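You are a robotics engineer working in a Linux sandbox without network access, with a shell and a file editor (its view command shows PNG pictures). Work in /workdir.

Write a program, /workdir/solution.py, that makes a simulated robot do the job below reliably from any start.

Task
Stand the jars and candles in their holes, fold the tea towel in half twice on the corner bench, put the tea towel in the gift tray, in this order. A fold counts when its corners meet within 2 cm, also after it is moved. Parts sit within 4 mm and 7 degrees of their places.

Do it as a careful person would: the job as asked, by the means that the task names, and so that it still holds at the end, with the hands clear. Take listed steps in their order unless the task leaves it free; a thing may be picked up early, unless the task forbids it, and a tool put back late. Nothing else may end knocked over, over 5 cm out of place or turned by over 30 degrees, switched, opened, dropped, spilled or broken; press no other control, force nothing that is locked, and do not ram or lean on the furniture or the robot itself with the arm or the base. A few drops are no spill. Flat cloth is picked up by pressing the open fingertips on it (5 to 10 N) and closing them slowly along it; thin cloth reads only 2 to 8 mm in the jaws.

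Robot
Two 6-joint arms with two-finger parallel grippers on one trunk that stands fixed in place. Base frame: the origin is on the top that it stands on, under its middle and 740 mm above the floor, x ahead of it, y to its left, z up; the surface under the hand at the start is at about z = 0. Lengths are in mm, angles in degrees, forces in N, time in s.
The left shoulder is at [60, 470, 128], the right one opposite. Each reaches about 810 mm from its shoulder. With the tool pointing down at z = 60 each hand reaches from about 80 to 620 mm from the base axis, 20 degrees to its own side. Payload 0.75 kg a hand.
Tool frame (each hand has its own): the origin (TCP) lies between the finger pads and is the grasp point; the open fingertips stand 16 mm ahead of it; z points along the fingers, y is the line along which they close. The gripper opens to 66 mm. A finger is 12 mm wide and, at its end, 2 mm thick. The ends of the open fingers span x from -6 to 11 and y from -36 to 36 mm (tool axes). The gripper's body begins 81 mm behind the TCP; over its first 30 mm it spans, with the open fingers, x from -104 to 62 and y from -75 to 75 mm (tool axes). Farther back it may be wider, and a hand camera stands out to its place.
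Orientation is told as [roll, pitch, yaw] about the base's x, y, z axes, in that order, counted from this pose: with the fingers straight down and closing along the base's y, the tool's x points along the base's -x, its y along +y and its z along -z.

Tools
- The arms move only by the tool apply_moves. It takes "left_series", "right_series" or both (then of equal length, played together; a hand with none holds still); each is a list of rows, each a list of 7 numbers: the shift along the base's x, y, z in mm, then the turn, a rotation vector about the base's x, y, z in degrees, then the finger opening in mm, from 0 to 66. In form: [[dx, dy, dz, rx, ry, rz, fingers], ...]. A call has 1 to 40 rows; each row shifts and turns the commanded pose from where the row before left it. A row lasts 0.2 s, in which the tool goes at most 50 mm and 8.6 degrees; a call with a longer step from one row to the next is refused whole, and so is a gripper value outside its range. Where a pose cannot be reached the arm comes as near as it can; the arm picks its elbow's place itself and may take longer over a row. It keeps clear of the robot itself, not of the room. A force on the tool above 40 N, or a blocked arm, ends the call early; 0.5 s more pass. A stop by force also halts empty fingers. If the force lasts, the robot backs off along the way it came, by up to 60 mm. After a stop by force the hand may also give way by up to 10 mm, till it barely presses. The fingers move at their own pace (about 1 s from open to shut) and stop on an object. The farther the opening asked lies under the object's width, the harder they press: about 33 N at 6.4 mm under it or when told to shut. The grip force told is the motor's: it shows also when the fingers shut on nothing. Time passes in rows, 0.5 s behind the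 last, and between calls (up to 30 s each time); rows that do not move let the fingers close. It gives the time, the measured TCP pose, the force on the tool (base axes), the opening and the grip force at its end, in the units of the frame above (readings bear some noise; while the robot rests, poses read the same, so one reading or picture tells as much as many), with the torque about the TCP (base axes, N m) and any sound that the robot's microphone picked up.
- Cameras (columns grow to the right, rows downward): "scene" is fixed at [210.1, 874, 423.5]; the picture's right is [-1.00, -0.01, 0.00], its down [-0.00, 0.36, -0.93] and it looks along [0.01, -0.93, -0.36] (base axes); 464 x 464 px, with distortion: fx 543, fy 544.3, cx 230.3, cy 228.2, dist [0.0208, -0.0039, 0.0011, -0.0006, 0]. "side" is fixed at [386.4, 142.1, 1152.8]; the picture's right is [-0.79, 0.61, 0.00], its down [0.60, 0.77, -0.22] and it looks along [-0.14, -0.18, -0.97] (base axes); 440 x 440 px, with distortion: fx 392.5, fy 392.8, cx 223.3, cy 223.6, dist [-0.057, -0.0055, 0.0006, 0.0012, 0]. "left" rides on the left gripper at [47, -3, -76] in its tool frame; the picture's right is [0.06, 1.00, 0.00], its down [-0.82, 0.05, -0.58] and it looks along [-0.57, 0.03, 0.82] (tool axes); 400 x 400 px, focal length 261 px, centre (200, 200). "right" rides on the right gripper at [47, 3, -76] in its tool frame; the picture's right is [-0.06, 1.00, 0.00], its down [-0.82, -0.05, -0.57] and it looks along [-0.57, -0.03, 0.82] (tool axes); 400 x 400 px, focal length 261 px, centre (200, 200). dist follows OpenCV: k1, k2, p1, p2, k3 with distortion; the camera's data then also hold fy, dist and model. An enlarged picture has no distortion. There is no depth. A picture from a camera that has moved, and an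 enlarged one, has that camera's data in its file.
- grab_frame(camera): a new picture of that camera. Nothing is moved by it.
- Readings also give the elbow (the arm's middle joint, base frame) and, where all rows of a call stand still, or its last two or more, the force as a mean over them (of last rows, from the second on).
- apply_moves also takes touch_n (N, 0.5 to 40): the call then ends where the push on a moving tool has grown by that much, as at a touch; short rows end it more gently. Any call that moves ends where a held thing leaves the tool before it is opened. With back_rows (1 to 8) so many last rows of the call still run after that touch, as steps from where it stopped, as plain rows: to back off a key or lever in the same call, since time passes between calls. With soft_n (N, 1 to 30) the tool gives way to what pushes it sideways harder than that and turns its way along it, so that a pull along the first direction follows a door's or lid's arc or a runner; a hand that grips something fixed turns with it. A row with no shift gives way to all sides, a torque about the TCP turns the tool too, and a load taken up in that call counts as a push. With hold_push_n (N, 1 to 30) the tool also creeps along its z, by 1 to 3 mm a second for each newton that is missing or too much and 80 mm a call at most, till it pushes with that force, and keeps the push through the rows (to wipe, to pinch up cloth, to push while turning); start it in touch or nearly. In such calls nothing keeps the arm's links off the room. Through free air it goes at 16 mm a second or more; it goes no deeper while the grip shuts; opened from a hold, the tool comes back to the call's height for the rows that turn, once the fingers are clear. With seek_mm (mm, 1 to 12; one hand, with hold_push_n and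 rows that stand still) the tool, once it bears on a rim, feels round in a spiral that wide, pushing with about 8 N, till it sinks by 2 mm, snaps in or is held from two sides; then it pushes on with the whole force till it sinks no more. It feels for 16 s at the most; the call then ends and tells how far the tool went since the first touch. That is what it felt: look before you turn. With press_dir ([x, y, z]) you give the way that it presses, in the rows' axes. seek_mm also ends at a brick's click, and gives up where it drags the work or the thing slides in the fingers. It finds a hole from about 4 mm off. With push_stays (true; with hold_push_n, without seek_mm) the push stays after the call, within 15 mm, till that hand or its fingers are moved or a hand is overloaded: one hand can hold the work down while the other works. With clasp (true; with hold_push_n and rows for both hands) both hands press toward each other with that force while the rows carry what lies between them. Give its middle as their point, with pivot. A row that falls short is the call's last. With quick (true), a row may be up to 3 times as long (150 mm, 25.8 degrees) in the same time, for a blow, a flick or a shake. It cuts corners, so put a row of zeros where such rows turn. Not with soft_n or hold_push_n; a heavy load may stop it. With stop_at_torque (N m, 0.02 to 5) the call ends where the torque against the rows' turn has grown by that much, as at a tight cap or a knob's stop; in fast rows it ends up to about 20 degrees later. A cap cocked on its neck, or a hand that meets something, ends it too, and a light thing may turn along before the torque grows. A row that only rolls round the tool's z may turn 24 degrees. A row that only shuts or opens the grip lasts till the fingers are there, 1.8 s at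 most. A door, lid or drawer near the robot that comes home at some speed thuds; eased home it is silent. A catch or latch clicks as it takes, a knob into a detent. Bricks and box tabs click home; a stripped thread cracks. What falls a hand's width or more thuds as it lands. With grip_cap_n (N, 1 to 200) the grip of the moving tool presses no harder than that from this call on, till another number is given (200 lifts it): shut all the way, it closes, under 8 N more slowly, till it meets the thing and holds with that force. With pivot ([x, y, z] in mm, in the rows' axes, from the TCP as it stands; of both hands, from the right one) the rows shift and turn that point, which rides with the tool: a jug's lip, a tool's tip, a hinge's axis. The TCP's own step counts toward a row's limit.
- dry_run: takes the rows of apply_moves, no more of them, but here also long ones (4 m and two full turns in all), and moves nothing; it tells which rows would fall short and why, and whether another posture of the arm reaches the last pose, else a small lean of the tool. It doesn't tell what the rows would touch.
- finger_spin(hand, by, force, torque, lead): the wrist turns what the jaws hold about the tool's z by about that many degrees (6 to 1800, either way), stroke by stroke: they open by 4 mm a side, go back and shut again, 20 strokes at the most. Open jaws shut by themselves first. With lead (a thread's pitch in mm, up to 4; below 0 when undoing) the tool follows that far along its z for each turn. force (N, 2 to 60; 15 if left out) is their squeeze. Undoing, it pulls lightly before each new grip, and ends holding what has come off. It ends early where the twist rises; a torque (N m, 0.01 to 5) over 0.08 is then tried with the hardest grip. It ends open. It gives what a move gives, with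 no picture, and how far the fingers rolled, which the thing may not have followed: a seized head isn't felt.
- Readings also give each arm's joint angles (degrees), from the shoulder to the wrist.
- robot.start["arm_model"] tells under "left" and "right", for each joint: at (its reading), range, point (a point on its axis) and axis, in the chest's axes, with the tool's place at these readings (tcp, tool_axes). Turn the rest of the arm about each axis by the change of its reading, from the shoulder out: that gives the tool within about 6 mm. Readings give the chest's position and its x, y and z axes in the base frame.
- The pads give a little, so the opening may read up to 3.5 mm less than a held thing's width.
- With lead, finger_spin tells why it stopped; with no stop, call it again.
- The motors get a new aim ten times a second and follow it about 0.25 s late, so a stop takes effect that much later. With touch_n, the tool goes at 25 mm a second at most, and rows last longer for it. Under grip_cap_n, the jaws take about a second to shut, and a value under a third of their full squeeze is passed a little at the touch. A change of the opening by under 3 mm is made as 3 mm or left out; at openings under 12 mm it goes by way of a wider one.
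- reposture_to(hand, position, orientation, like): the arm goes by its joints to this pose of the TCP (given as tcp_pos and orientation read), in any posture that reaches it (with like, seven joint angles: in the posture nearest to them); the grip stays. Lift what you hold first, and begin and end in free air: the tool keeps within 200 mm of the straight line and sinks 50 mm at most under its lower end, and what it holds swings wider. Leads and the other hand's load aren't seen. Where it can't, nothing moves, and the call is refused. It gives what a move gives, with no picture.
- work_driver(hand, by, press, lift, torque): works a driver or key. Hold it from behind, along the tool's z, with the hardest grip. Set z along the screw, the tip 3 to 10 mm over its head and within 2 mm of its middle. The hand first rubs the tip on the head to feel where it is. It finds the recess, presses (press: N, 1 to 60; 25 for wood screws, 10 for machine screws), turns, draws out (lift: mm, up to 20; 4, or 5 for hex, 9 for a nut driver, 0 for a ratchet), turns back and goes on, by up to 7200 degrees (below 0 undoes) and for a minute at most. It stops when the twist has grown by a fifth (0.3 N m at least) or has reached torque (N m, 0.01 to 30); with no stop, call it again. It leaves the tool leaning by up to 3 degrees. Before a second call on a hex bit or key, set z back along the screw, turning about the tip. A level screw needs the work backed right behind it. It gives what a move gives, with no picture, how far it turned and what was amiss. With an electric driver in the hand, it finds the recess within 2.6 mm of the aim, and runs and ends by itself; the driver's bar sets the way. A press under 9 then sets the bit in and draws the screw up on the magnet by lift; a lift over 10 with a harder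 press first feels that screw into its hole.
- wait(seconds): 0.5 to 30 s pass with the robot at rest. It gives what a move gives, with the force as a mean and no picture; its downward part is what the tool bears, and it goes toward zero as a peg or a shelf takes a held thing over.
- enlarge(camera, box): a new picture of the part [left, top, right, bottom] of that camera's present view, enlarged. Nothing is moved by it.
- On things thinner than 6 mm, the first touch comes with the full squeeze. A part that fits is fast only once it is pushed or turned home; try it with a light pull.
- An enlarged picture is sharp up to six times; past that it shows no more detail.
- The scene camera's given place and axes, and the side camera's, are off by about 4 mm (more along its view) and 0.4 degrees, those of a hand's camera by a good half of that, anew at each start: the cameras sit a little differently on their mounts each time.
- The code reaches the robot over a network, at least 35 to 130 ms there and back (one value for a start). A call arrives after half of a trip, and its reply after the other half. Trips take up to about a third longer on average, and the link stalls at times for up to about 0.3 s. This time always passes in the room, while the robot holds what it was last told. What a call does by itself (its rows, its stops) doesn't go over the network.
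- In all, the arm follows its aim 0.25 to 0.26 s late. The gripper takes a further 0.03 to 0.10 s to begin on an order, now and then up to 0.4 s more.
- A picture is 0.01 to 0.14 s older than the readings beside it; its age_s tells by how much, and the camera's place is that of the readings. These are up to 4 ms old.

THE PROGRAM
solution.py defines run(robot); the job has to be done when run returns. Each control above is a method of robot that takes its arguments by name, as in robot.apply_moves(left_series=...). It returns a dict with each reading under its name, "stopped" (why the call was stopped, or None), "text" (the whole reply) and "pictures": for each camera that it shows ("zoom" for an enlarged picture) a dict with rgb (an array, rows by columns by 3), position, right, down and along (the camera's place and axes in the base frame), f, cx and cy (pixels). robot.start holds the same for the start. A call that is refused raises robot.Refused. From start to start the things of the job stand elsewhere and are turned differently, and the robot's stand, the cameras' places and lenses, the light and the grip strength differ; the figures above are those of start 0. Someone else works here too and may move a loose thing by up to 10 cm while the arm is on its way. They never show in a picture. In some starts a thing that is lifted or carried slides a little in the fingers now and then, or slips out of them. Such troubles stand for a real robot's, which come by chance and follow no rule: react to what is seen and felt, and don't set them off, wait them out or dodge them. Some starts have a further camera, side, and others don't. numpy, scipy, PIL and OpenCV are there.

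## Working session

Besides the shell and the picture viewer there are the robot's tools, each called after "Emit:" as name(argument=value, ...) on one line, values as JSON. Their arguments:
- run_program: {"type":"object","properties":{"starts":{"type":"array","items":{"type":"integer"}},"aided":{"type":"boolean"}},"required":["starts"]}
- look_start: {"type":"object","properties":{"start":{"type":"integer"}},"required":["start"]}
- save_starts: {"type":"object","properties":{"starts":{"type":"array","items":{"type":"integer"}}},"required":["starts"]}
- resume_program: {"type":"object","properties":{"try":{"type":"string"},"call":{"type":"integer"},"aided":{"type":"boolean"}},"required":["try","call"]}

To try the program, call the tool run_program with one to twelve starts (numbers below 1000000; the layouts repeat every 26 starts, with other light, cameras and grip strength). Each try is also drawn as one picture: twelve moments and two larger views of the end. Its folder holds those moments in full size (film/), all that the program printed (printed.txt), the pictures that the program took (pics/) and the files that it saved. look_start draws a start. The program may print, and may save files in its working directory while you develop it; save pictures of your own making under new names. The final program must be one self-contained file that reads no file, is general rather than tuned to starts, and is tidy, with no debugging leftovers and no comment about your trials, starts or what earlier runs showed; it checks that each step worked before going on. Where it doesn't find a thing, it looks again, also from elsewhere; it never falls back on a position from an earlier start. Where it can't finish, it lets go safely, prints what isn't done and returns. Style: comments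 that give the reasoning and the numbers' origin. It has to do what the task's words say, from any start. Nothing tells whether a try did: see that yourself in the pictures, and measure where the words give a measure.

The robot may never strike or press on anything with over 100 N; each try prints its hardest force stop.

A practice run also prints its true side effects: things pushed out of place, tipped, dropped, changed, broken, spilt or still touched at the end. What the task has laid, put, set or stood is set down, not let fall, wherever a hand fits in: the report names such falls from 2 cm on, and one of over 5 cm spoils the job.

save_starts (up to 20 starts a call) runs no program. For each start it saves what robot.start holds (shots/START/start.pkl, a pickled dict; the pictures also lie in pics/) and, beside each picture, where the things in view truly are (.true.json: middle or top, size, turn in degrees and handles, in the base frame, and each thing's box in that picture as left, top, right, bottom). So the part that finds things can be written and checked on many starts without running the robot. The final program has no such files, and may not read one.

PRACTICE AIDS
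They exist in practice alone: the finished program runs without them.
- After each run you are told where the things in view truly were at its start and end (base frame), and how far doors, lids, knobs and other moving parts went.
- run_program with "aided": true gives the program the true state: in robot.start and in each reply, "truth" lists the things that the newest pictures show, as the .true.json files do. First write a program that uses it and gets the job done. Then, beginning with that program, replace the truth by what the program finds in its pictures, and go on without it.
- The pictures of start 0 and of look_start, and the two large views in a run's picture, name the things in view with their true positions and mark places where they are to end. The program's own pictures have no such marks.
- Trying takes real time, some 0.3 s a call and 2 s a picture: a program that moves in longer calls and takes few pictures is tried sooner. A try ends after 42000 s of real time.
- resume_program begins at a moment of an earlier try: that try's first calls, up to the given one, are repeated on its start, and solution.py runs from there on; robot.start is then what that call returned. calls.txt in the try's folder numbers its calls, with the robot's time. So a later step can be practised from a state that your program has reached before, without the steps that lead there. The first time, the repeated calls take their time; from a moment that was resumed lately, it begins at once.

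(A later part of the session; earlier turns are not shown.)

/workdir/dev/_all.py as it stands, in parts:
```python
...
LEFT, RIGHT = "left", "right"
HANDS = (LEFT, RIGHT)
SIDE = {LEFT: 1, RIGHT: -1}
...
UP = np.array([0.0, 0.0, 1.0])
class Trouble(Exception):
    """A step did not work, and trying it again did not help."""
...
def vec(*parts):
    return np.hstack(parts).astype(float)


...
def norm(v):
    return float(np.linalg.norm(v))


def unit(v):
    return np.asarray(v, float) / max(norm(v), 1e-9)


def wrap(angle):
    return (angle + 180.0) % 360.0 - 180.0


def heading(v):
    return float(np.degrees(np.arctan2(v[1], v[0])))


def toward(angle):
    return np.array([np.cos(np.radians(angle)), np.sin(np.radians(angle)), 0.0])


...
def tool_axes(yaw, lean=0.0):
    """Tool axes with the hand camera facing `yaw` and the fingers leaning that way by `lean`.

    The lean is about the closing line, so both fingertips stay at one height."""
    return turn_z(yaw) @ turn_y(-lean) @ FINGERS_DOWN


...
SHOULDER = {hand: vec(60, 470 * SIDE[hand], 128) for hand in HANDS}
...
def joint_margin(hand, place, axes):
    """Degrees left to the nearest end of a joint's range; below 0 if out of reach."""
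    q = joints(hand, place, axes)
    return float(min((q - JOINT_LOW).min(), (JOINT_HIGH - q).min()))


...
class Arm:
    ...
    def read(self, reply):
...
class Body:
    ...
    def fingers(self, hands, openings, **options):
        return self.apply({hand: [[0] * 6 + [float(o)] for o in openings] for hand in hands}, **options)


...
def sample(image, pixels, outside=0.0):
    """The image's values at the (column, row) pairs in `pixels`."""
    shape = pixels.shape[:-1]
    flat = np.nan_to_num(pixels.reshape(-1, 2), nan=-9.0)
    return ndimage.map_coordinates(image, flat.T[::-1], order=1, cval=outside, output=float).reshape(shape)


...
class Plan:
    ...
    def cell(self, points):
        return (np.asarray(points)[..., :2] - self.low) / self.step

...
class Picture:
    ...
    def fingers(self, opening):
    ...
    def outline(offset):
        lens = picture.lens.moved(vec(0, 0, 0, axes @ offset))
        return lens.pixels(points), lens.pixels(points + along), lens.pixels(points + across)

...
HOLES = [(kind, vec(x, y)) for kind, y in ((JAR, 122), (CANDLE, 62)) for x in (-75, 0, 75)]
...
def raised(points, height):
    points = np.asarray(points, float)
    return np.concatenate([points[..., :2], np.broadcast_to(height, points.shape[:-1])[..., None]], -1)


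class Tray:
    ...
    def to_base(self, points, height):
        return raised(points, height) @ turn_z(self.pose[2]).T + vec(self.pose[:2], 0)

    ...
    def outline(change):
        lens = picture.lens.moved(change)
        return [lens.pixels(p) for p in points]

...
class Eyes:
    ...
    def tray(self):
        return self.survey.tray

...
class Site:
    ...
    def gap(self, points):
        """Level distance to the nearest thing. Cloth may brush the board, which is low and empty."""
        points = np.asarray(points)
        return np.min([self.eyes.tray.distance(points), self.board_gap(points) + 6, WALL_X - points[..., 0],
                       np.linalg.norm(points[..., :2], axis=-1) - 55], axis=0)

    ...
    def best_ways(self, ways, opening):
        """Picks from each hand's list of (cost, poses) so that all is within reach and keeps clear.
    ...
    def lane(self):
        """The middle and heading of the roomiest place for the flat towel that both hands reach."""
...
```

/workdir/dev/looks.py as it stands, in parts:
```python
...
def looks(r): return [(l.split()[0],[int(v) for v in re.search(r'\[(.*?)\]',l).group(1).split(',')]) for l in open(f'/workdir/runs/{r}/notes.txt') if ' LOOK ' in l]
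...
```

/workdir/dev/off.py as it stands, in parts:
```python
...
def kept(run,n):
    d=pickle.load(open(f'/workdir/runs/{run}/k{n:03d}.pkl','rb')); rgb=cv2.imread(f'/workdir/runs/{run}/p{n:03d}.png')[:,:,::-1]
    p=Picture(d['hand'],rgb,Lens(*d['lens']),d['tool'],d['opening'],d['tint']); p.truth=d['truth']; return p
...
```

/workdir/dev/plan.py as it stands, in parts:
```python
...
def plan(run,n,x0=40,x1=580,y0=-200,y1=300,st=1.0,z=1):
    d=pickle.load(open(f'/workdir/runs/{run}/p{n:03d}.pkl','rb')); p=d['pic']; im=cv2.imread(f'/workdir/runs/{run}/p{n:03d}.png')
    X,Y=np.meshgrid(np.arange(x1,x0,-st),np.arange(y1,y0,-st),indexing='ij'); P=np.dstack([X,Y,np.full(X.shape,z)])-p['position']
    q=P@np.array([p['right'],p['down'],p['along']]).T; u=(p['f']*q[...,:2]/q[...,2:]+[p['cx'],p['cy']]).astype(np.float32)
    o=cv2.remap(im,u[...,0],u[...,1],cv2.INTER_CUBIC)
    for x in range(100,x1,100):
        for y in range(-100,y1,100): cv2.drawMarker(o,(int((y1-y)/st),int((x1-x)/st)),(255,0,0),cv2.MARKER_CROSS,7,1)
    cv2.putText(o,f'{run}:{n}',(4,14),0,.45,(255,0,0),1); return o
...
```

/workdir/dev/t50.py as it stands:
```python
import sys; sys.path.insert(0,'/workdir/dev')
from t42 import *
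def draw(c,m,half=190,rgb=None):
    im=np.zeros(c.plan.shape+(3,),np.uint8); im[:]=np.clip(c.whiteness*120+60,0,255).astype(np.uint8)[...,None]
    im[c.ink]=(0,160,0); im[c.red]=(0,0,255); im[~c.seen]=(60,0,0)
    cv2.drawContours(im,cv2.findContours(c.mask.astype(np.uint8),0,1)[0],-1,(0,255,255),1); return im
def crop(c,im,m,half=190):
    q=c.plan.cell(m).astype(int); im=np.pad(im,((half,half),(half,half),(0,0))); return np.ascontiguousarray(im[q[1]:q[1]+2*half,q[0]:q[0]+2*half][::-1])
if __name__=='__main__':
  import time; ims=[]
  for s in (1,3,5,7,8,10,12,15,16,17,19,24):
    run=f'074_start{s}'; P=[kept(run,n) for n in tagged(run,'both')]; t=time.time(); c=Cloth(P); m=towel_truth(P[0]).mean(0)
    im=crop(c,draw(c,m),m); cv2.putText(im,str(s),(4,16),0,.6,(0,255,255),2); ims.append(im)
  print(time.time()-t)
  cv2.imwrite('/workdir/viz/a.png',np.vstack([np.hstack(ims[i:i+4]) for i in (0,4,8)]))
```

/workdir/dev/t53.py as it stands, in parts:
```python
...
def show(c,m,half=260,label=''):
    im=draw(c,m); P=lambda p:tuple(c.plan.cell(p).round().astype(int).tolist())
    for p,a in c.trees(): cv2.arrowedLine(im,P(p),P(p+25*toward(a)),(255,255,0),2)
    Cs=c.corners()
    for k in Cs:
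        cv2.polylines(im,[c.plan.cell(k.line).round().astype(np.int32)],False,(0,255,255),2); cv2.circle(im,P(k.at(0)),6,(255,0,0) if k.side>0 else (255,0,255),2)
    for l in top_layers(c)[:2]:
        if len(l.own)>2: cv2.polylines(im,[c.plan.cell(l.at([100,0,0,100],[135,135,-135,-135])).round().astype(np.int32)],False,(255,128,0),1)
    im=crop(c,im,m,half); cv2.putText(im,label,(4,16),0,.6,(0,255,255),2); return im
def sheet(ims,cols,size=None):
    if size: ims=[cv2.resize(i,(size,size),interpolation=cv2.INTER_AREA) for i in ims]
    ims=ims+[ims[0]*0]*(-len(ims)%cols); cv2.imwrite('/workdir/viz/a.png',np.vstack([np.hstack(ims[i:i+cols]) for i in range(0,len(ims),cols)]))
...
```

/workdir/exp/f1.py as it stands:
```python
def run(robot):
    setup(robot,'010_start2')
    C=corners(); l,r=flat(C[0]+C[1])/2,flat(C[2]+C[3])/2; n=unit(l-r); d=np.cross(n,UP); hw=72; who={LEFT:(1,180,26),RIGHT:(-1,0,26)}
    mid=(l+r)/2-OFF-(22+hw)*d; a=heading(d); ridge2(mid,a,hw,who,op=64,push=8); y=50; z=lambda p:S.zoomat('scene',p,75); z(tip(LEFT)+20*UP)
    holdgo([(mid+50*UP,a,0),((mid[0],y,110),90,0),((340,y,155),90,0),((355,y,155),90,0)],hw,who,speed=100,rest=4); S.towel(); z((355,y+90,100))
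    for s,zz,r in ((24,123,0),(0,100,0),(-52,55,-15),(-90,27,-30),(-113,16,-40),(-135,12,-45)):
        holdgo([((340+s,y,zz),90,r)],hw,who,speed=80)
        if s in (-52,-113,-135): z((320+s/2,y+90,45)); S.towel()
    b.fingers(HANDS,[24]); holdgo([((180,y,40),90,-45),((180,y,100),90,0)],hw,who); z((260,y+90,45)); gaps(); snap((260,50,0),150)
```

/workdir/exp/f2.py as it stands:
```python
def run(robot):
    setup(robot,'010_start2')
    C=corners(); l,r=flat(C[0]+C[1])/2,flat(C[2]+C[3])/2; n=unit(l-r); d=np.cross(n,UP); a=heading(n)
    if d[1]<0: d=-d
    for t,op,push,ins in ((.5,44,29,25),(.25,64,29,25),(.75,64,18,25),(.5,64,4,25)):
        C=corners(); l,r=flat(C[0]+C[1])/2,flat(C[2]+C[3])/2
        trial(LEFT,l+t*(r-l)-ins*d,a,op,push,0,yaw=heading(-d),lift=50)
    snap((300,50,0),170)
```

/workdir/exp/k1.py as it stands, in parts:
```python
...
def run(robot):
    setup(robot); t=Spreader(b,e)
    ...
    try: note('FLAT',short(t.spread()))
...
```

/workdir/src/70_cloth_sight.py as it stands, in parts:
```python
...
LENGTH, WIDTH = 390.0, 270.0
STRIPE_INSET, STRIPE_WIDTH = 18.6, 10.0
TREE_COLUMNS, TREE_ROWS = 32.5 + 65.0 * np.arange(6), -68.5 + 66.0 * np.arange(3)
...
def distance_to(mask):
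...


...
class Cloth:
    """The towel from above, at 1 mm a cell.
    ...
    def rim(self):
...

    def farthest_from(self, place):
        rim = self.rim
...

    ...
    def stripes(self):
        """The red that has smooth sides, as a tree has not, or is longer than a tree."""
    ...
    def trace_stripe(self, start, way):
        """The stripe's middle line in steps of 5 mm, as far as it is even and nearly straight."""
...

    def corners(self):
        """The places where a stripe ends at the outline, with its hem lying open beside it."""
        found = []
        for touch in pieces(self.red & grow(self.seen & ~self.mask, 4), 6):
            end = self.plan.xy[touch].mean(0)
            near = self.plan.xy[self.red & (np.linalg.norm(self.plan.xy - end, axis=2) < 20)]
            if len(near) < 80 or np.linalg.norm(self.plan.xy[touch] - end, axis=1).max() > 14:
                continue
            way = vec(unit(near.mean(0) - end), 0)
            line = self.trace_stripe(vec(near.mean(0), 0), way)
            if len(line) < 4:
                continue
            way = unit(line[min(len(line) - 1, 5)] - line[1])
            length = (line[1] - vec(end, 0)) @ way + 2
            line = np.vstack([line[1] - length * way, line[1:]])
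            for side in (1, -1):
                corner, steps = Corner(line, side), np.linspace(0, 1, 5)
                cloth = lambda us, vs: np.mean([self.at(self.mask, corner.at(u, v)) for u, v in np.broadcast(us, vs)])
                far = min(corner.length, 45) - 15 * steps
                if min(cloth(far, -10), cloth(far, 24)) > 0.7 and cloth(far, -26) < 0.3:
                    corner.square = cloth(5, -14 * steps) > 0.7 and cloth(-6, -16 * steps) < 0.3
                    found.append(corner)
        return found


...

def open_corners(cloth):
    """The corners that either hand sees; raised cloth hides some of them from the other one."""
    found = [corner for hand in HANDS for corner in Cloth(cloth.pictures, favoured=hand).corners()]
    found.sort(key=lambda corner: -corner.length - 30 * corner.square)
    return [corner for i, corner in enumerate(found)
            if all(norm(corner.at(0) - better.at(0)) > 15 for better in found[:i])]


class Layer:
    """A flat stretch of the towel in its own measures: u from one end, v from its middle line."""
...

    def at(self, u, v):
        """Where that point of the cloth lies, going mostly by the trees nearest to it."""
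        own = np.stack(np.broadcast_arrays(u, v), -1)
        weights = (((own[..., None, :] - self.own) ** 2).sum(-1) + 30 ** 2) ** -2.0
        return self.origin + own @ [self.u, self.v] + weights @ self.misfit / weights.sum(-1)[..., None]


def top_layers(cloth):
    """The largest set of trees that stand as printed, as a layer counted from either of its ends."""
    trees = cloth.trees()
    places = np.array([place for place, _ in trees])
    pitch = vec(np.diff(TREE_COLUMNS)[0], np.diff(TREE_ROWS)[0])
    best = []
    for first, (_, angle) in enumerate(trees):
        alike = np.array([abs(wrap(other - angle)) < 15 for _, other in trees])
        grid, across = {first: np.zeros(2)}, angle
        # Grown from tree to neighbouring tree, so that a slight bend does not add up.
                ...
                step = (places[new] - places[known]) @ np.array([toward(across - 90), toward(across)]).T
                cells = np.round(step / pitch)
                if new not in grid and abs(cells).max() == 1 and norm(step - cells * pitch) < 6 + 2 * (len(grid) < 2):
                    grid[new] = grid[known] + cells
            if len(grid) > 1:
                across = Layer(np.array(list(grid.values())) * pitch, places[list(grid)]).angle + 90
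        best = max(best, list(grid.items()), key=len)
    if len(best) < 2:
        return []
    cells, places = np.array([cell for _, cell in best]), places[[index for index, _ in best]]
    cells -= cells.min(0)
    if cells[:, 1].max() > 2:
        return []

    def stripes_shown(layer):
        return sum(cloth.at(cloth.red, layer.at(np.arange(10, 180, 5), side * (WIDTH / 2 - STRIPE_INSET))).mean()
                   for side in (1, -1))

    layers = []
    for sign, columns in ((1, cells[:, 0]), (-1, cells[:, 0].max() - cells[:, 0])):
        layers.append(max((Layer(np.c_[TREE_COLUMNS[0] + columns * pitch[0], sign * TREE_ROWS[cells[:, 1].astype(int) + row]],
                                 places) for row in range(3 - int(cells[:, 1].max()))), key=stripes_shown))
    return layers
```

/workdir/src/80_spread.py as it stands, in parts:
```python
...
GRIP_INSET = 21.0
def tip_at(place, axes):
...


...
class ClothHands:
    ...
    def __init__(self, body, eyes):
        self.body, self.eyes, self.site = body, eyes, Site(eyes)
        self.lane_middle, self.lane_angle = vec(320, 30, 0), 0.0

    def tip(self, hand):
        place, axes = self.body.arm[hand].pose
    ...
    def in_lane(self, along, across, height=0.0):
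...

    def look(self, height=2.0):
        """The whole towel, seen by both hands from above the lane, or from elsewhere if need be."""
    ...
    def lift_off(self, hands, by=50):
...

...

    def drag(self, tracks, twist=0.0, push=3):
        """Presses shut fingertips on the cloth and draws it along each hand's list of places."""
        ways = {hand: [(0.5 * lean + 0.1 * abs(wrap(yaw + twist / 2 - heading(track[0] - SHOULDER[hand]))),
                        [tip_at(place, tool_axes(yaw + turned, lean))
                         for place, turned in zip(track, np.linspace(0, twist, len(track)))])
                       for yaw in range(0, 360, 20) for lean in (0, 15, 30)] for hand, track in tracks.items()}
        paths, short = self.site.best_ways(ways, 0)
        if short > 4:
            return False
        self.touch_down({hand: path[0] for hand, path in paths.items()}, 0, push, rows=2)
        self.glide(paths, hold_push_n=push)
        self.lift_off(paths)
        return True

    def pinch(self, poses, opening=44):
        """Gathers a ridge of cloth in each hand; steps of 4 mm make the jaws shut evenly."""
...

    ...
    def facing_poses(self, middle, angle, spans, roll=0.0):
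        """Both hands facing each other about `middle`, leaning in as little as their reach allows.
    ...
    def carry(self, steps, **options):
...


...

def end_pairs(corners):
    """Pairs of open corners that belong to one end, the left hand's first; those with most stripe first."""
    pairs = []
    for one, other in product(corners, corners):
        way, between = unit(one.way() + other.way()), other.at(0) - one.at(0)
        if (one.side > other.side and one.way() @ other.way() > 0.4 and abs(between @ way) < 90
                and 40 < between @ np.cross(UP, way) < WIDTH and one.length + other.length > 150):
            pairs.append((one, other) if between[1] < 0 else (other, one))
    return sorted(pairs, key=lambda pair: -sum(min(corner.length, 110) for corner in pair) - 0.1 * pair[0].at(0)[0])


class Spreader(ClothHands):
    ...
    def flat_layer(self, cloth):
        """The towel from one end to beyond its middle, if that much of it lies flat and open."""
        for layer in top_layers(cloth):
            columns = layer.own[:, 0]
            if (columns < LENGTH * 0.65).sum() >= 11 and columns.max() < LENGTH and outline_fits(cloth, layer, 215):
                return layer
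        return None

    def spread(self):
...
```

View /workdir/viz/a.png

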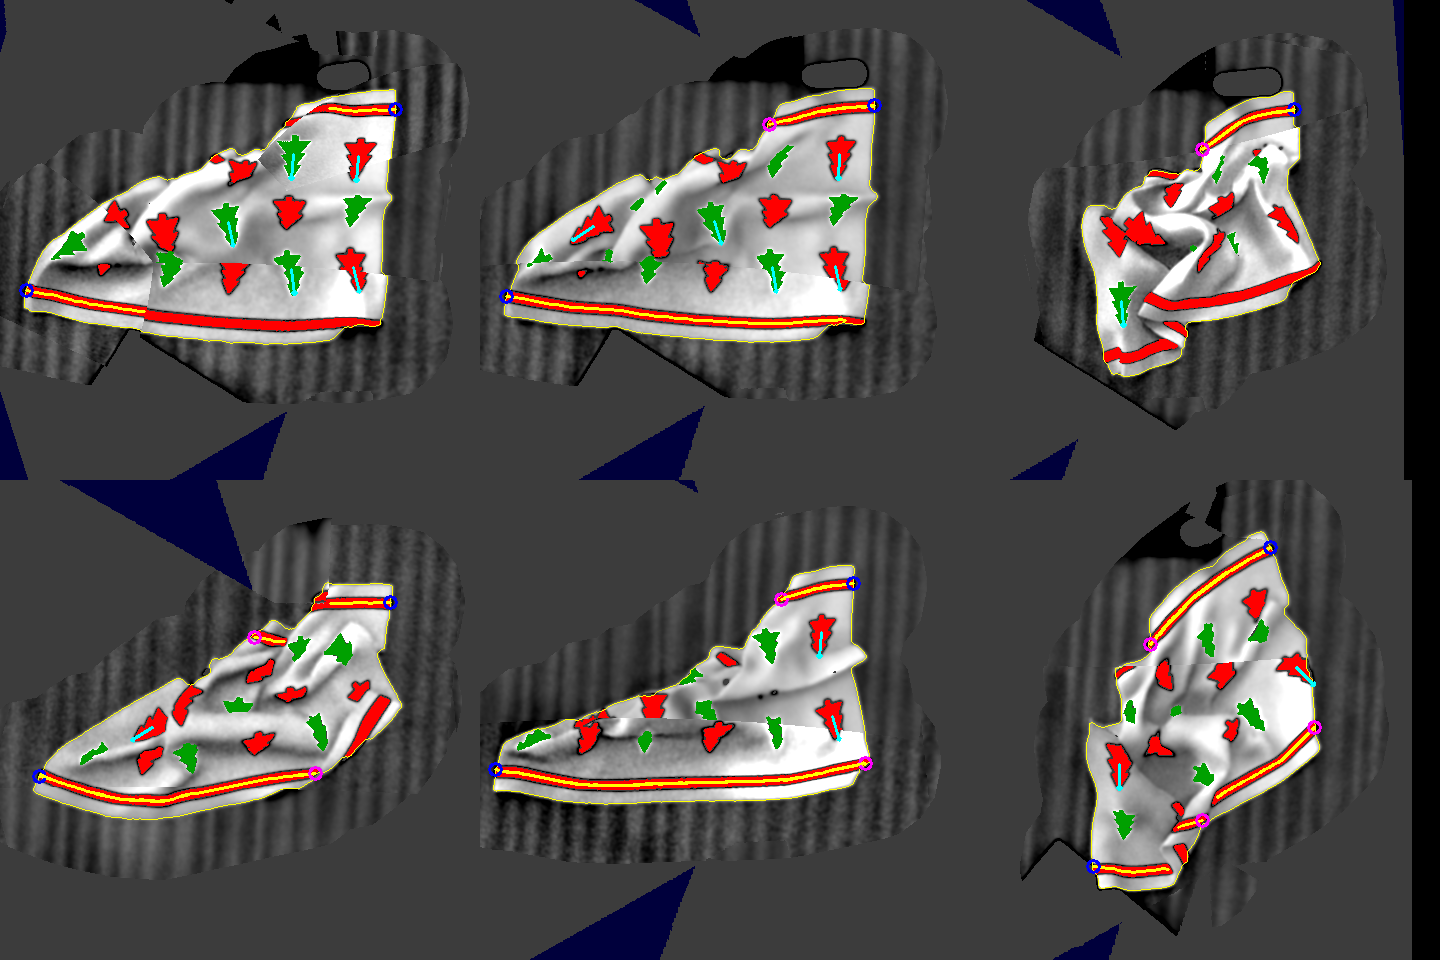

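```bash
cd /workdir; python3 - <<'EOF'
import re
s=open('src/70_cloth_sight.py').read()
a=s.index('    def corners(self):'); b=s.index('def open_corners(cloth):')
s=s[:a]+'''    def stripe_lines(self):
        """The middle lines of the even stretches of stripe."""
        red, lines = self.plan.xy[self.red], []
        seeds = self.plan.xy[self.stripes() & (abs(distance_to(~self.red) - STRIPE_WIDTH / 2) < 1.2)]
        while len(seeds):
            seed = seeds[len(seeds) // 2]
            near = red[np.linalg.norm(red - seed, axis=1) < 14]
            start, way = vec(near.mean(0), 0), vec(np.linalg.eigh(np.cov(near.T))[1][:, 1], 0)
            line = np.vstack([self.trace_stripe(start, -way)[:0:-1], self.trace_stripe(start, way)])
            seeds = seeds[np.linalg.norm(seeds[:, None] - np.vstack([seed, line[:, :2]]), axis=2).min(1) > 8]
            if len(line) > 6:
                lines.append(line)
        return lines

    def reach(self, start, way):
        """How far the cloth goes on from `start`."""
        return float(np.argmin(self.at(self.mask, start + np.arange(150)[:, None] * way) > 0.5) or 150 * (self.at(self.mask, start) > 0.5))

    def corners(self):
        """The ends of those stripes that have their hem open beside them and run out at the outline."""
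        found = []
        for whole, order, side in product(self.stripe_lines(), (1, -1), (1, -1)):
            line = whole[::order]
            ways = ndimage.uniform_filter1d(np.gradient(line, axis=0), 5, axis=0, mode="nearest") / 5
            cloth = lambda inward: self.at(self.mask, line + inward * side * np.cross(UP, ways)) > 0.5
            hem_open = np.convolve(cloth(-10) & cloth(24) & ~cloth(-26), np.ones(4), "valid") == 4
            if hem_open.any():
                first = hem_open.argmax()
                behind = [self.reach(line[first] + inward * side * np.cross(UP, ways[first]), -ways[first])
                          for inward in (-10, 0, 20, 40)]
                square = behind[1] < 22 and abs(behind[0] - behind[1]) < 6
                start = behind[1] if square else max(behind)
                if start < 90:
                    found.append(Corner(line[first:], start, side, square))
        return found


class Corner:
    """A corner with its stripe, which lies open from `start` to `length` mm from the towel's end.

    `side` is 1 if the towel lies to the left of that stripe, else -1."""

    def __init__(self, line, start, side, square):
        self.line, self.start, self.side, self.square = line, start, side, square
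        self.run = start + vec(0, np.cumsum(np.linalg.norm(np.diff(line, axis=0), axis=1)))
        self.length = self.run[-1]
        self.merit = min(self.length - start, 110) - 0.5 * start + 30 * square

    def on_line(self, u):
        return vec([np.interp(u, self.run, column) for column in self.line.T])

    def way(self, u=0.0):
        u = min(max(u, self.start + 15), self.length - 15)
        return unit(self.on_line(u + 15) - self.on_line(u - 15))

    def at(self, u, inward=0.0):
        way = self.way(u)
        return self.on_line(u) + min(u - self.start, 0) * way + inward * self.side * np.cross(UP, way)


'''+s[b:]
s=s.replace("found.sort(key=lambda corner: -corner.length - 30 * corner.square)","found.sort(key=lambda corner: -corner.merit)")
s=s.replace("if all(norm(corner.at(0) - better.at(0)) > 15 for better in found[:i])]","if all(norm(corner.at(0) - better.at(0)) > 25 or corner.side != better.side for better in found[:i])]")
a=s.index('def top_layers(cloth):')
t=s[a:]
t=t.replace('''def top_layers(cloth):
    """The largest set of trees that stand as printed, as a layer counted from either of its ends."""''','''def top_layer(cloth, way):
    """The largest set of trees that stand as printed, as a layer whose u runs most nearly along `way`.

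    Its first column is taken for the towel's first."""''').replace("        return []\n","        return None\n")
b=t.index('    layers = []')
t=t[:b]+'''    sign = np.sign(Layer(cells * pitch, places).u @ way)
    us = TREE_COLUMNS[0] + (sign * cells[:, 0] - (sign * cells[:, 0]).min()) * pitch[0]
    return max((Layer(np.c_[us, sign * TREE_ROWS[cells[:, 1].astype(int) + row]], places)
                for row in range(3 - int(cells[:, 1].max()))), key=stripes_shown)
'''
s=s[:a]+t
s=s.replace('''    def at(self, u, v):
        """Where that point''','''    def counted_from(self, u):
        return Layer(self.own - [u, 0], self.places)

    def at(self, u, v):
        """Where that point''')
open('src/70_cloth_sight.py','w').write(s)

s=open('src/80_spread.py').read()
a=s.index('def end_pairs(corners):')
s=s[:a]+'''def end_pairs(corners, outward):
    """Pairs of open corners that belong to one end, the left hand's first; the best toward `outward` first."""
    pairs = []
    for one, other in product(corners, corners):
        way, between = unit(one.way() + other.way()), other.at(0) - one.at(0)
        if (one.side > other.side and one.way() @ other.way() > 0.4 and abs(between @ way) < 90
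                and 40 < between @ np.cross(UP, way) < WIDTH and one.merit + other.merit > 110):
            pairs.append((one, other) if between[1] < 0 else (other, one))
    return sorted(pairs, key=lambda pair: -sum(corner.merit + corner.at(0) @ outward for corner in pair))


class Spreader(ClothHands):
    """Draws the heap apart till one end lies open, hangs the towel from that end and lays it out.

    Where they can, the fingers press on a single layer: a fold that is pressed stays as a kink."""

    def room(self, points):
        """How far places on the bench lie from anything that a fingertip could strike."""
        return np.min([self.site.gap(points)] + [np.linalg.norm((points - part.foot)[..., :2], axis=-1) - 25
                                                 for part in self.site.loose_parts], axis=0)

    def press_spot(self, cloth, corners, direction):
        """The free spot farthest toward `direction`: at an open corner, or else on a stripe, or else any."""
        def merit(corner):
            # A square fold looks like a corner, but has no opposite one that is of the same hand.
            opposite = any(other.side == corner.side and norm(other.at(0) - corner.at(0)) > 170 for other in corners)
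            return corner.at(16) @ direction + 20 * opposite + 0.08 * corner.at(0)[0]

        outermost = (cloth.rim @ direction).max()
        outer = [corner for corner in corners
                 if corner.square and corner.at(0) @ direction > outermost - 50 and self.room(corner.at(16)) > 22]
        if outer:
            return max(outer, key=merit).at(16, 1)
        inside = distance_to(~cloth.mask) > 10
        spots = raised(cloth.plan.xy[inside], 0)
        return spots[(spots @ direction + 30 * cloth.stripes()[inside] + 20 * np.minimum(self.room(spots) - 28, 0)).argmax()]

    def track(self, start, goal):
        """A way for a fingertip from `start` to `goal` that bends round what is in between."""
        points = np.linspace(start, goal, 7)
        for point in points[1:]:
            for _ in range(40):
                if self.room(point) < 32:
                    point += 3 * toward(max(range(0, 360, 20), key=lambda angle: self.room(point + 5 * toward(angle))))
        return list(points)

    def far_left(self):
        """Where the heap's left corner is to go: the far left corner of the lane, or a free spot near it."""
        spots = np.array([self.in_lane(along, across) for along in range(170, 50, -10) for across in range(100, 0, -10)])
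        return spots[(np.linalg.norm(spots - spots[0], axis=1) + 5 * np.maximum(45 - self.room(spots), 0)).argmin()]

    def pull_apart(self, cloth, corners):
        """Pulls the heap's two ends apart along a diagonal of the lane, to 390 of their 430 mm.

        While the right end lies on the tray, the left one goes first, which thins the heap out."""
        axis = unit(cloth.farthest_from(cloth.middle) - cloth.middle)
        axis = axis * np.sign(axis[1]) if cloth.span > 280 else toward(90)
        spots = {hand: self.press_spot(cloth, corners, SIDE[hand] * axis) for hand in HANDS}
        tail = norm(cloth.rim[(cloth.rim @ axis).argmin()] - spots[RIGHT])
        goal = self.far_left()
        left = {LEFT: self.track(spots[LEFT], goal)}
        right = {RIGHT: self.track(spots[RIGHT], goal - (390 - max(tail - 25, 0)) * toward(self.lane_angle + 27))}
        choices = [left | right, left, right] if tail < 50 or cloth.span > 280 else [left, left | right]
        return any(self.drag(tracks) for tracks in choices if max(norm(way[-1] - way[0]) for way in tracks.values()) > 35)

    def widen(self, pair):
        """Draws the longer stripe of an end away from the shorter one, which comes free by that."""
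        short, long = sorted(pair, key=lambda corner: corner.length)
        spot, out = long.at(20 if long.square else max(80, long.start + 20), 1), -long.side * np.cross(UP, long.way())
        goal = spot + (205 - (spot - short.at(20)) @ out) * out
        hands = sorted(HANDS, key=lambda hand: norm(goal - SHOULDER[hand]))
        return any(self.drag({hand: self.track(spot, goal)}) for hand in hands)

    def take_up(self, ways):
        """Pinches the cloth in the best of these ways and lifts it a little; says whether it is held."""
        paths, short = self.site.best_ways(ways, 44)
        if short > 4:
            return False
        held = self.pinch({hand: path[0] for hand, path in paths.items()})
        if not held:
            self.body.fingers(paths, [44])
        self.lift_off(paths, 30 if held else 50)
        return held

    def hang_out(self, pair):
        """Hangs the towel from a ridge near one end, so that it falls open, and lays it along the lane.

        Gives where its middle should then lie, or None."""
        grips, ways = {}, {}
        for hand, corner in zip(HANDS, pair):
            grips[hand] = max(min(corner.length - 25, 75.0), corner.start + 20, 30.0)
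            place = corner.at(grips[hand], GRIP_INSET - STRIPE_INSET)
            yaw = heading(corner.way(grips[hand])) + 90 * corner.side
            ways[hand] = [(abs(lean - 12), [tip_at(place, tool_axes(yaw, lean))]) for lean in range(0, 46, 4)]
        if not self.take_up(ways):
            return None
        grip = np.mean(list(grips.values()))
        spans = {hand: (grip - grips[hand], SIDE[hand] * (WIDTH / 2 - GRIP_INSET + 1)) for hand in HANDS}
        hang, first, last = LENGTH - grip, -210, 190 - np.ptp(list(grips.values())) / 2
        pose = lambda along, height: self.facing_poses(self.in_lane(along, 0, height), self.lane_angle, spans)
        self.carry([pose(0, 0.7 * hang), pose(first, hang + 25)], speed=140, rest=4)
        # The hands go farther than the towel is long, so that its hem trails and does not tuck under.
        self.carry([pose(first + share * (last - first), 4 + height * hang)
                    for share, height in ((0, 0.98), (0.2, 0.88), (0.45, 0.6), (0.75, 0.27), (1, 0.02))], speed=120)
        self.body.fingers(HANDS, [44])
        self.lift_off(HANDS)
        return self.in_lane(last + grip - LENGTH / 2, 0)

    def shake_out(self, cloth, corners):
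        """Hangs the towel from one spot at its rim and lays it down anew along the lane's diagonal."""
        for angle in self.chance.permutation(range(0, 360, 45)):
            spot = self.press_spot(cloth, corners, toward(angle))
            inward = unit(cloth.middle - spot)
            ways = [(lean, [tip_at(spot + 20 * inward, tool_axes(heading(inward) + side, lean))])
                    for side in (90, -90) for lean in (0, 15, 30)]
            if self.take_up({LEFT: ways}):
                start, goal = self.in_lane(-150, -50), self.far_left()
                self.carry([{LEFT: next((pose for lean in range(10, 80, 5) if joint_margin(LEFT, *(pose := tip_at(
                    place, tool_axes(heading(place - SHOULDER[LEFT]), lean)))) > 2), pose)}
                    for place in (self.in_lane(0, 0, 300), start + 430 * UP, goal + 10 * UP)], speed=140)
                self.body.fingers([LEFT], [44])
                self.lift_off([LEFT])
                return True
        return False

    def flat_layer(self, cloth, middle):
        """The towel counted from its near end, if it lies flat and open to both sides of its middle.

        A square fold between two columns of trees looks just like an end. So unless all six columns
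        show, the middle has to be where the hands should have put it."""
        layer = top_layer(cloth, toward(self.lane_angle))
        if layer is None:
            return None
        pitch = np.diff(TREE_COLUMNS)[0]
        hidden = round((TREE_COLUMNS[-1] - layer.own[:, 0].max()) / pitch)
        for skipped in range(hidden + 1):
            whole = layer.counted_from(-skipped * pitch)
            if ((hidden == 0 or middle is not None and abs((whole.at(LENGTH / 2, 0) - middle) @ whole.u) < 25)
                    and (abs(whole.own[:, 0] - LENGTH / 2) < pitch).sum() >= 5 and len(whole.own) >= 9
                    and abs(wrap(whole.angle - self.lane_angle)) < 18 and sides_fit(cloth, whole, LENGTH / 2, 55)):
                return whole
        return None

    def survey(self):
        cloth = self.look()
        self.lane_middle, self.lane_angle = self.site.lane()
        return cloth

    def clear_tray(self):
        """Draws the towel off the tray's holes, if it lies on or near them."""
        for _ in range(5):
            cloth = self.survey()
            holes = np.array([self.eyes.tray.to_base(at, 0) for _, at in HOLES])
            if sample(distance_to(cloth.mask), cloth.plan.cell(holes), 200.0).min() > 45:
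                return
            corners = open_corners(cloth)
            if not self.pull_apart(cloth, corners):
                self.shake_out(cloth, corners)
        raise Trouble("the tea towel cannot be taken off the tray")

    def spread(self):
        """Works on the towel till it lies flat in the lane; gives its layer."""
        middle, widened, pulls = None, False, 0
        for _ in range(12):
            cloth = self.survey()
            layer = self.flat_layer(cloth, middle)
            if layer is not None:
                return layer
            # The end by which the towel has just hung lies at the far side, folded over.
            corners, outward = open_corners(cloth), toward(0) * (0.05 if middle is None else -0.3)
            pairs = end_pairs(corners, outward) if cloth.span > 290 else []
            narrow = pairs and norm(pairs[0][0].at(40) - pairs[0][1].at(40)) < 150
            middle, widened = None, narrow and not widened and self.widen(pairs[0])
            if widened or any((middle := self.hang_out(pair)) is not None for pair in pairs[:2]):
                pulls = 0
            elif pulls < 3 and self.pull_apart(cloth, corners):
                pulls += 1
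            else:
                pulls = 0
                self.shake_out(cloth, corners)
        raise Trouble("the tea towel cannot be spread out")


def sides_fit(cloth, layer, u, within):
    """Whether the towel's outline runs along both long edges of the layer around that u."""
    def cloth_at(out):
        return [cloth.at(cloth.mask, layer.at(u + np.arange(-within, within, 5), side * (WIDTH / 2 + out))).mean()
                for side in (1, -1)]

    return min(cloth_at(-8)) > 0.95 and max(cloth_at(8)) < 0.15
'''
s=s.replace("self.lane_middle, self.lane_angle = vec(320, 30, 0), 0.0\n","self.lane_middle, self.lane_angle = vec(320, 30, 0), 0.0\n        self.chance = np.random.default_rng(0)\n")
s=s.replace("def drag(self, tracks, twist=0.0, push=3):","def drag(self, tracks, push=3):").replace('''        ways = {hand: [(0.5 * lean + 0.1 * abs(wrap(yaw + twist / 2 - heading(track[0] - SHOULDER[hand]))),
                        [tip_at(place, tool_axes(yaw + turned, lean))
                         for place, turned in zip(track, np.linspace(0, twist, len(track)))])
''','''        ways = {hand: [(0.5 * lean + 0.1 * abs(wrap(yaw - heading(track[0] - SHOULDER[hand]))),
                        [tip_at(place, tool_axes(yaw, lean)) for place in track])
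''')
open('src/80_spread.py','w').write(s)
s=open('dev/t53.py').read()
s=s.replace("""    for l in top_layers(c)[:2]:
        if len(l.own)>2:""","""    for l in [top_layer(c,toward(0))]:
        if l is not None and len(l.own)>2:""")
open('dev/t53.py','w').write(s)
EOF
cd dev; cat > t60.py <<'EOF'
from looks import *
ims=[]
for r,i in [('086_start24',2),('086_start24',3),('086_start24',1),('086_start7',1),('086_start7',2),('086_start15',1),('086_start15',3),('086_start5',1),('086_start12',1),('086_start12',2)]+[(f'086_start{s}',0) for s in (5,7,10,12,15,16,19,24)]:
    call,ns=looks(r)[i]; P=[kept(r,n) for n in ns]; c=Cloth(P); cs=open_corners(c); pr=end_pairs(cs,vec(.05,0,0))
    print(r,call,[(k.side,k.at(0)[:2].round().astype(int).tolist(),int(k.start),int(k.length),int(k.square)) for k in cs],[[cs.index(k) for k in p] for p in pr])
    ims.append(show(c,c.middle,240 if i else 140,r[9:]+call))
sheet(ims,5,340)
EOF
python3 t60.py
```

```text
086_start24 #61 [(1, [157, 28], 5, 331, 1), (1, [528, 207], 7, 67, 1), (-1, [507, -3], 48, 229, 0), (-1, [401, 215], 61, 126, 0)] [[1, 2]]
086_start24 #74 [(1, [150, 15], 7, 323, 1), (1, [522, 208], 6, 96, 1), (-1, [505, -10], 49, 350, 0), (-1, [394, 208], 77, 132, 0)] [[1, 2]]
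086_start24 #44 [(1, [531, 213], 11, 91, 1), (-1, [558, 55], 39, 165, 0), (1, [340, -42], 21, 66, 1), (-1, [429, 198], 47, 102, 0)] [[0, 1]]
086_start7 #42 [(1, [142, 21], 11, 126, 1), (1, [494, 192], 4, 69, 1), (-1, [421, 201], 9, 69, 1), (-1, [493, 113], 12, 72, 1), (-1, [490, 33], 85, 210, 0), (-1, [523, 153], 71, 121, 0)] [[1, 3], [1, 4]]
086_start7 #60 [(-1, [168, 7], 2, 307, 1), (1, [497, 135], 3, 353, 1), (1, [276, -203], 3, 143, 1), (-1, [466, -109], 82, 212, 0)] [[0, 2], [1, 3]]
086_start15 #45 [(1, [130, -91], 10, 371, 1), (-1, [509, -84], 22, 378, 0), (1, [488, 96], 1, 66, 1), (-1, [377, 70], 51, 111, 0)] [[2, 1]]
086_start15 #78 [(1, [154, -147], 3, 303, 1), (-1, [457, -113], 7, 302, 1), (1, [487, 122], 41, 301, 0), (-1, [146, 84], 52, 337, 0)] [[2, 1], [3, 0]]
086_start5 #49 [(1, [500, 242], 2, 147, 1), (-1, [567, 89], 42, 152, 0), (-1, [407, -75], 18, 83, 1), (1, [320, -77], 9, 69, 1), (-1, [445, -72], 53, 123, 0)] [[0, 1]]
086_start12 #46 [(1, [494, 265], 8, 199, 1), (1, [275, -46], 4, 54, 1), (-1, [340, -33], 11, 61, 1), (-1, [478, 38], 63, 83, 0)] [[0, 3]]
086_start12 #61 [(1, [135, 11], 2, 367, 1), (1, [464, 227], 4, 310, 1), (-1, [154, 245], 4, 204, 1), (-1, [507, 6], 5, 370, 1)] [[1, 3], [2, 0]]
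086_start5 #34 [(-1, [454, 63], 9, 79, 1), (1, [381, 73], 3, 63, 1), (-1, [311, 46], 12, 72, 1), (-1, [492, 17], 50, 130, 0), (1, [453, -57], 68, 123, 0)] [[1, 3]]
086_start7 #31 [(1, [420, 1], 6, 76, 1), (-1, [504, 62], 18, 68, 1), (-1, [503, 32], 7, 47, 1), (1, [486, 197], 2, 37, 1), (-1, [402, 188], 48, 83, 0), (1, [388, 132], 87, 132, 0)] [[3, 1], [3, 2]]
086_start10 #31 [(-1, [382, 154], 15, 70, 1), (1, [447, 184], 7, 57, 1), (1, [395, -7], 33, 48, 0)] []
086_start12 #34 [(-1, [405, 92], 13, 154, 1), (1, [325, 131], 6, 62, 1), (-1, [339, -45], 12, 57, 1), (1, [295, -85], 7, 47, 1), (-1, [235, 95], 35, 96, 0), (-1, [420, 60], 72, 142, 0), (1, [417, 33], 34, 64, 0), (-1, [376, 110], 28, 53, 0)] [[1, 0], [1, 2], [1, 5], [4, 3]]
086_start15 #34 [(-1, [510, -33], 20, 168, 0), (1, [430, -5], 2, 57, 1), (-1, [361, -27], 16, 71, 1), (1, [404, -226], 41, 101, 0), (1, [514, -133], 75, 105, 0)] [[1, 0]]
086_start16 #34 [(1, [405, 77], 5, 60, 1), (-1, [335, 72], 10, 65, 1), (-1, [446, 70], 12, 62, 1), (1, [373, -151], 6, 46, 1), (1, [477, -33], 65, 100, 0), (-1, [468, -55], 88, 133, 0)] [[1, 3]]
086_start19 #31 [(1, [450, 102], 3, 43, 1), (1, [408, -100], 11, 51, 1), (-1, [554, 71], 62, 133, 0), (-1, [372, 84], 37, 77, 0), (-1, [464, 141], 62, 97, 0)] []
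086_start24 #31 [(-1, [445, 96], 11, 106, 1), (-1, [300, 102], 12, 67, 1), (1, [367, 127], 9, 59, 1), (1, [371, -72], 78, 173, 0)] [[2, 0], [1, 3]]
```

View /workdir/viz/a.png

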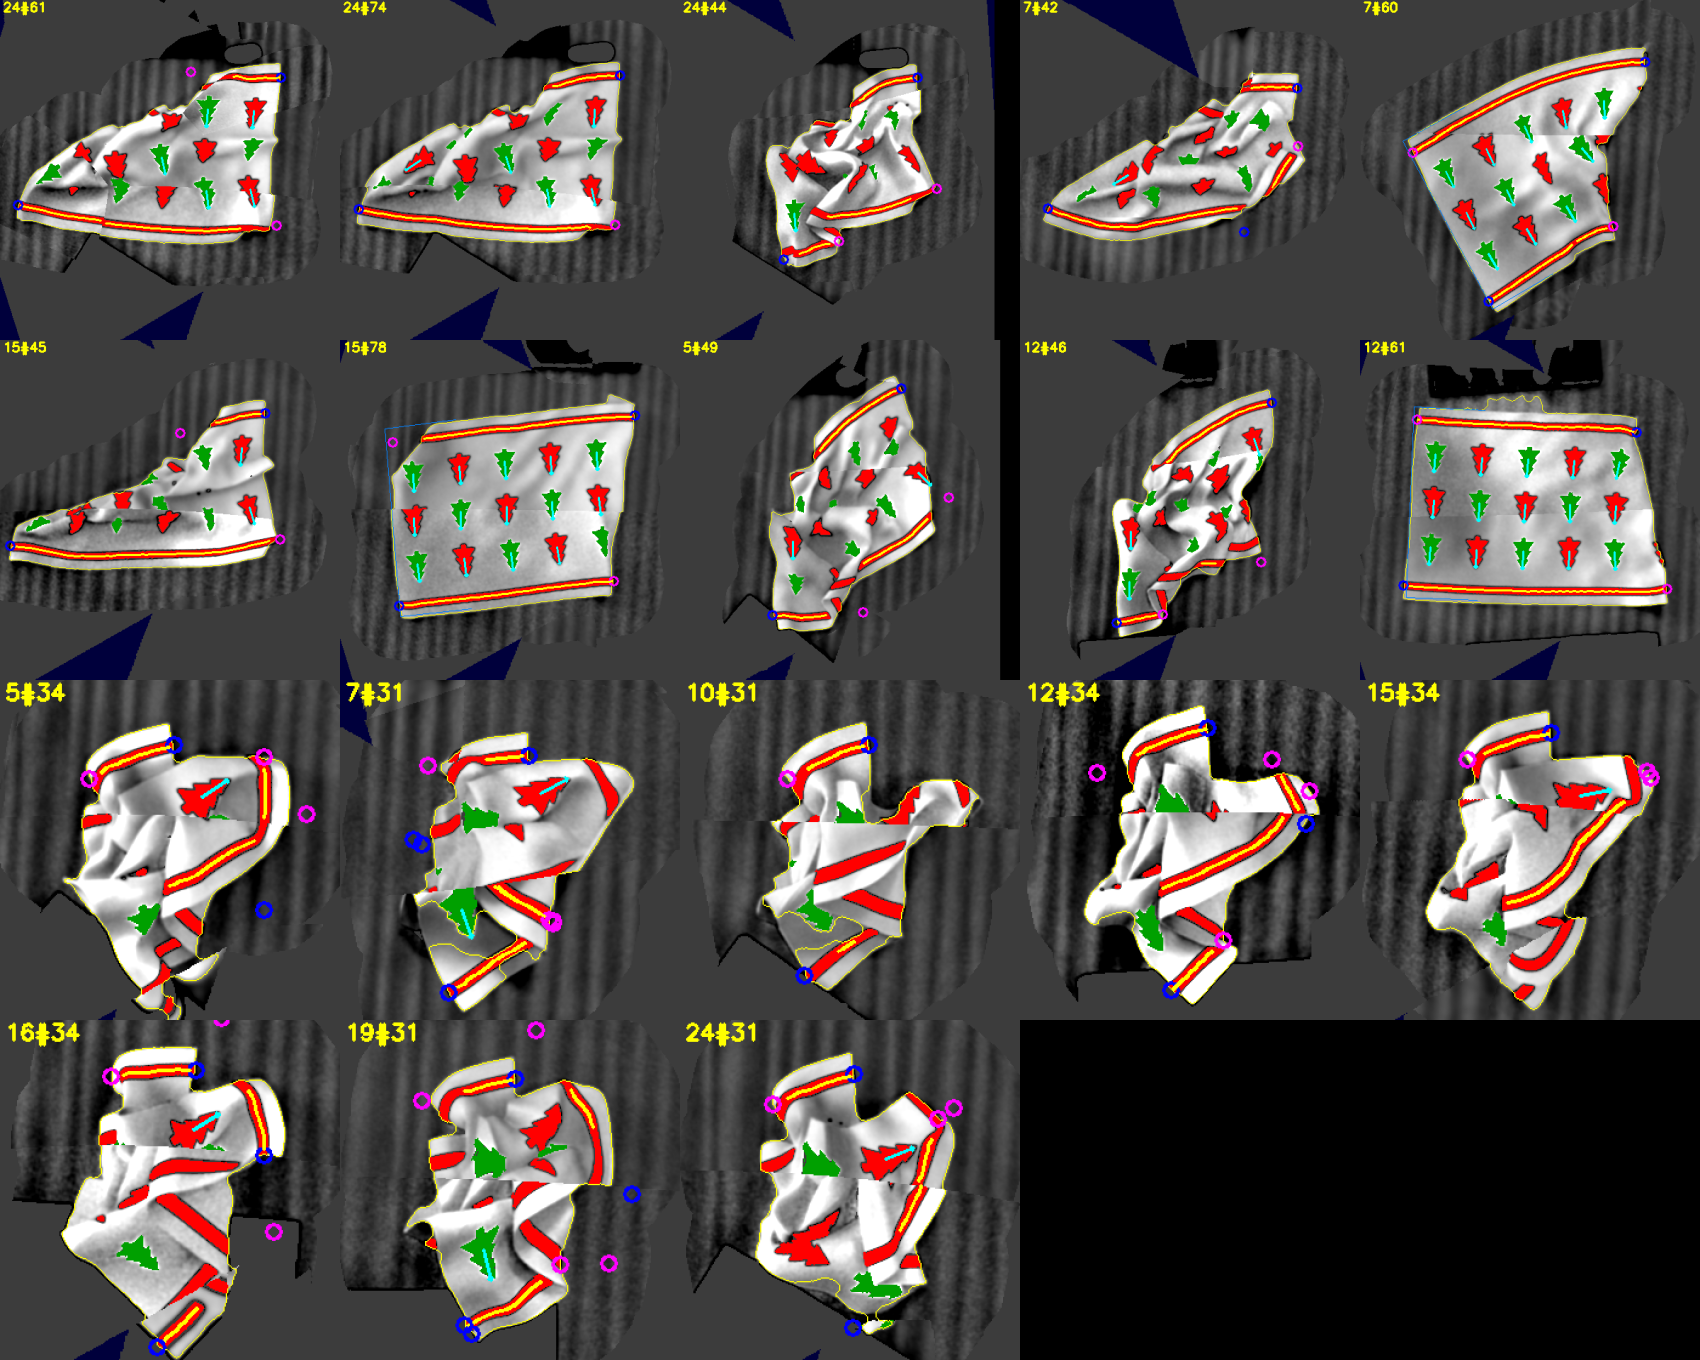

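```bash
cd /workdir; grep -ln "215" exp/*.py runs/04[6-9]*/*.py runs/05*/*.py 2>/dev/null | head; ls runs/048_start2 | head -20; grep -h -B3 -A4 "255" exp/e7.py exp/f1.py exp/f2.py | cut -c1-260 | head -40
```

```text
runs/048_start2/solution.py
runs/049_start2/solution.py
runs/050_start2/solution.py
cal.pkl
calls.txt
film
film.png
log.txt
moves.pkl
p001.pkl
p001.png
p002.pkl
p002.png
p003.pkl
p003.png
p004.pkl
p004.png
p005.pkl
p005.png
p006.pkl
p006.png
pics
printed.txt
```

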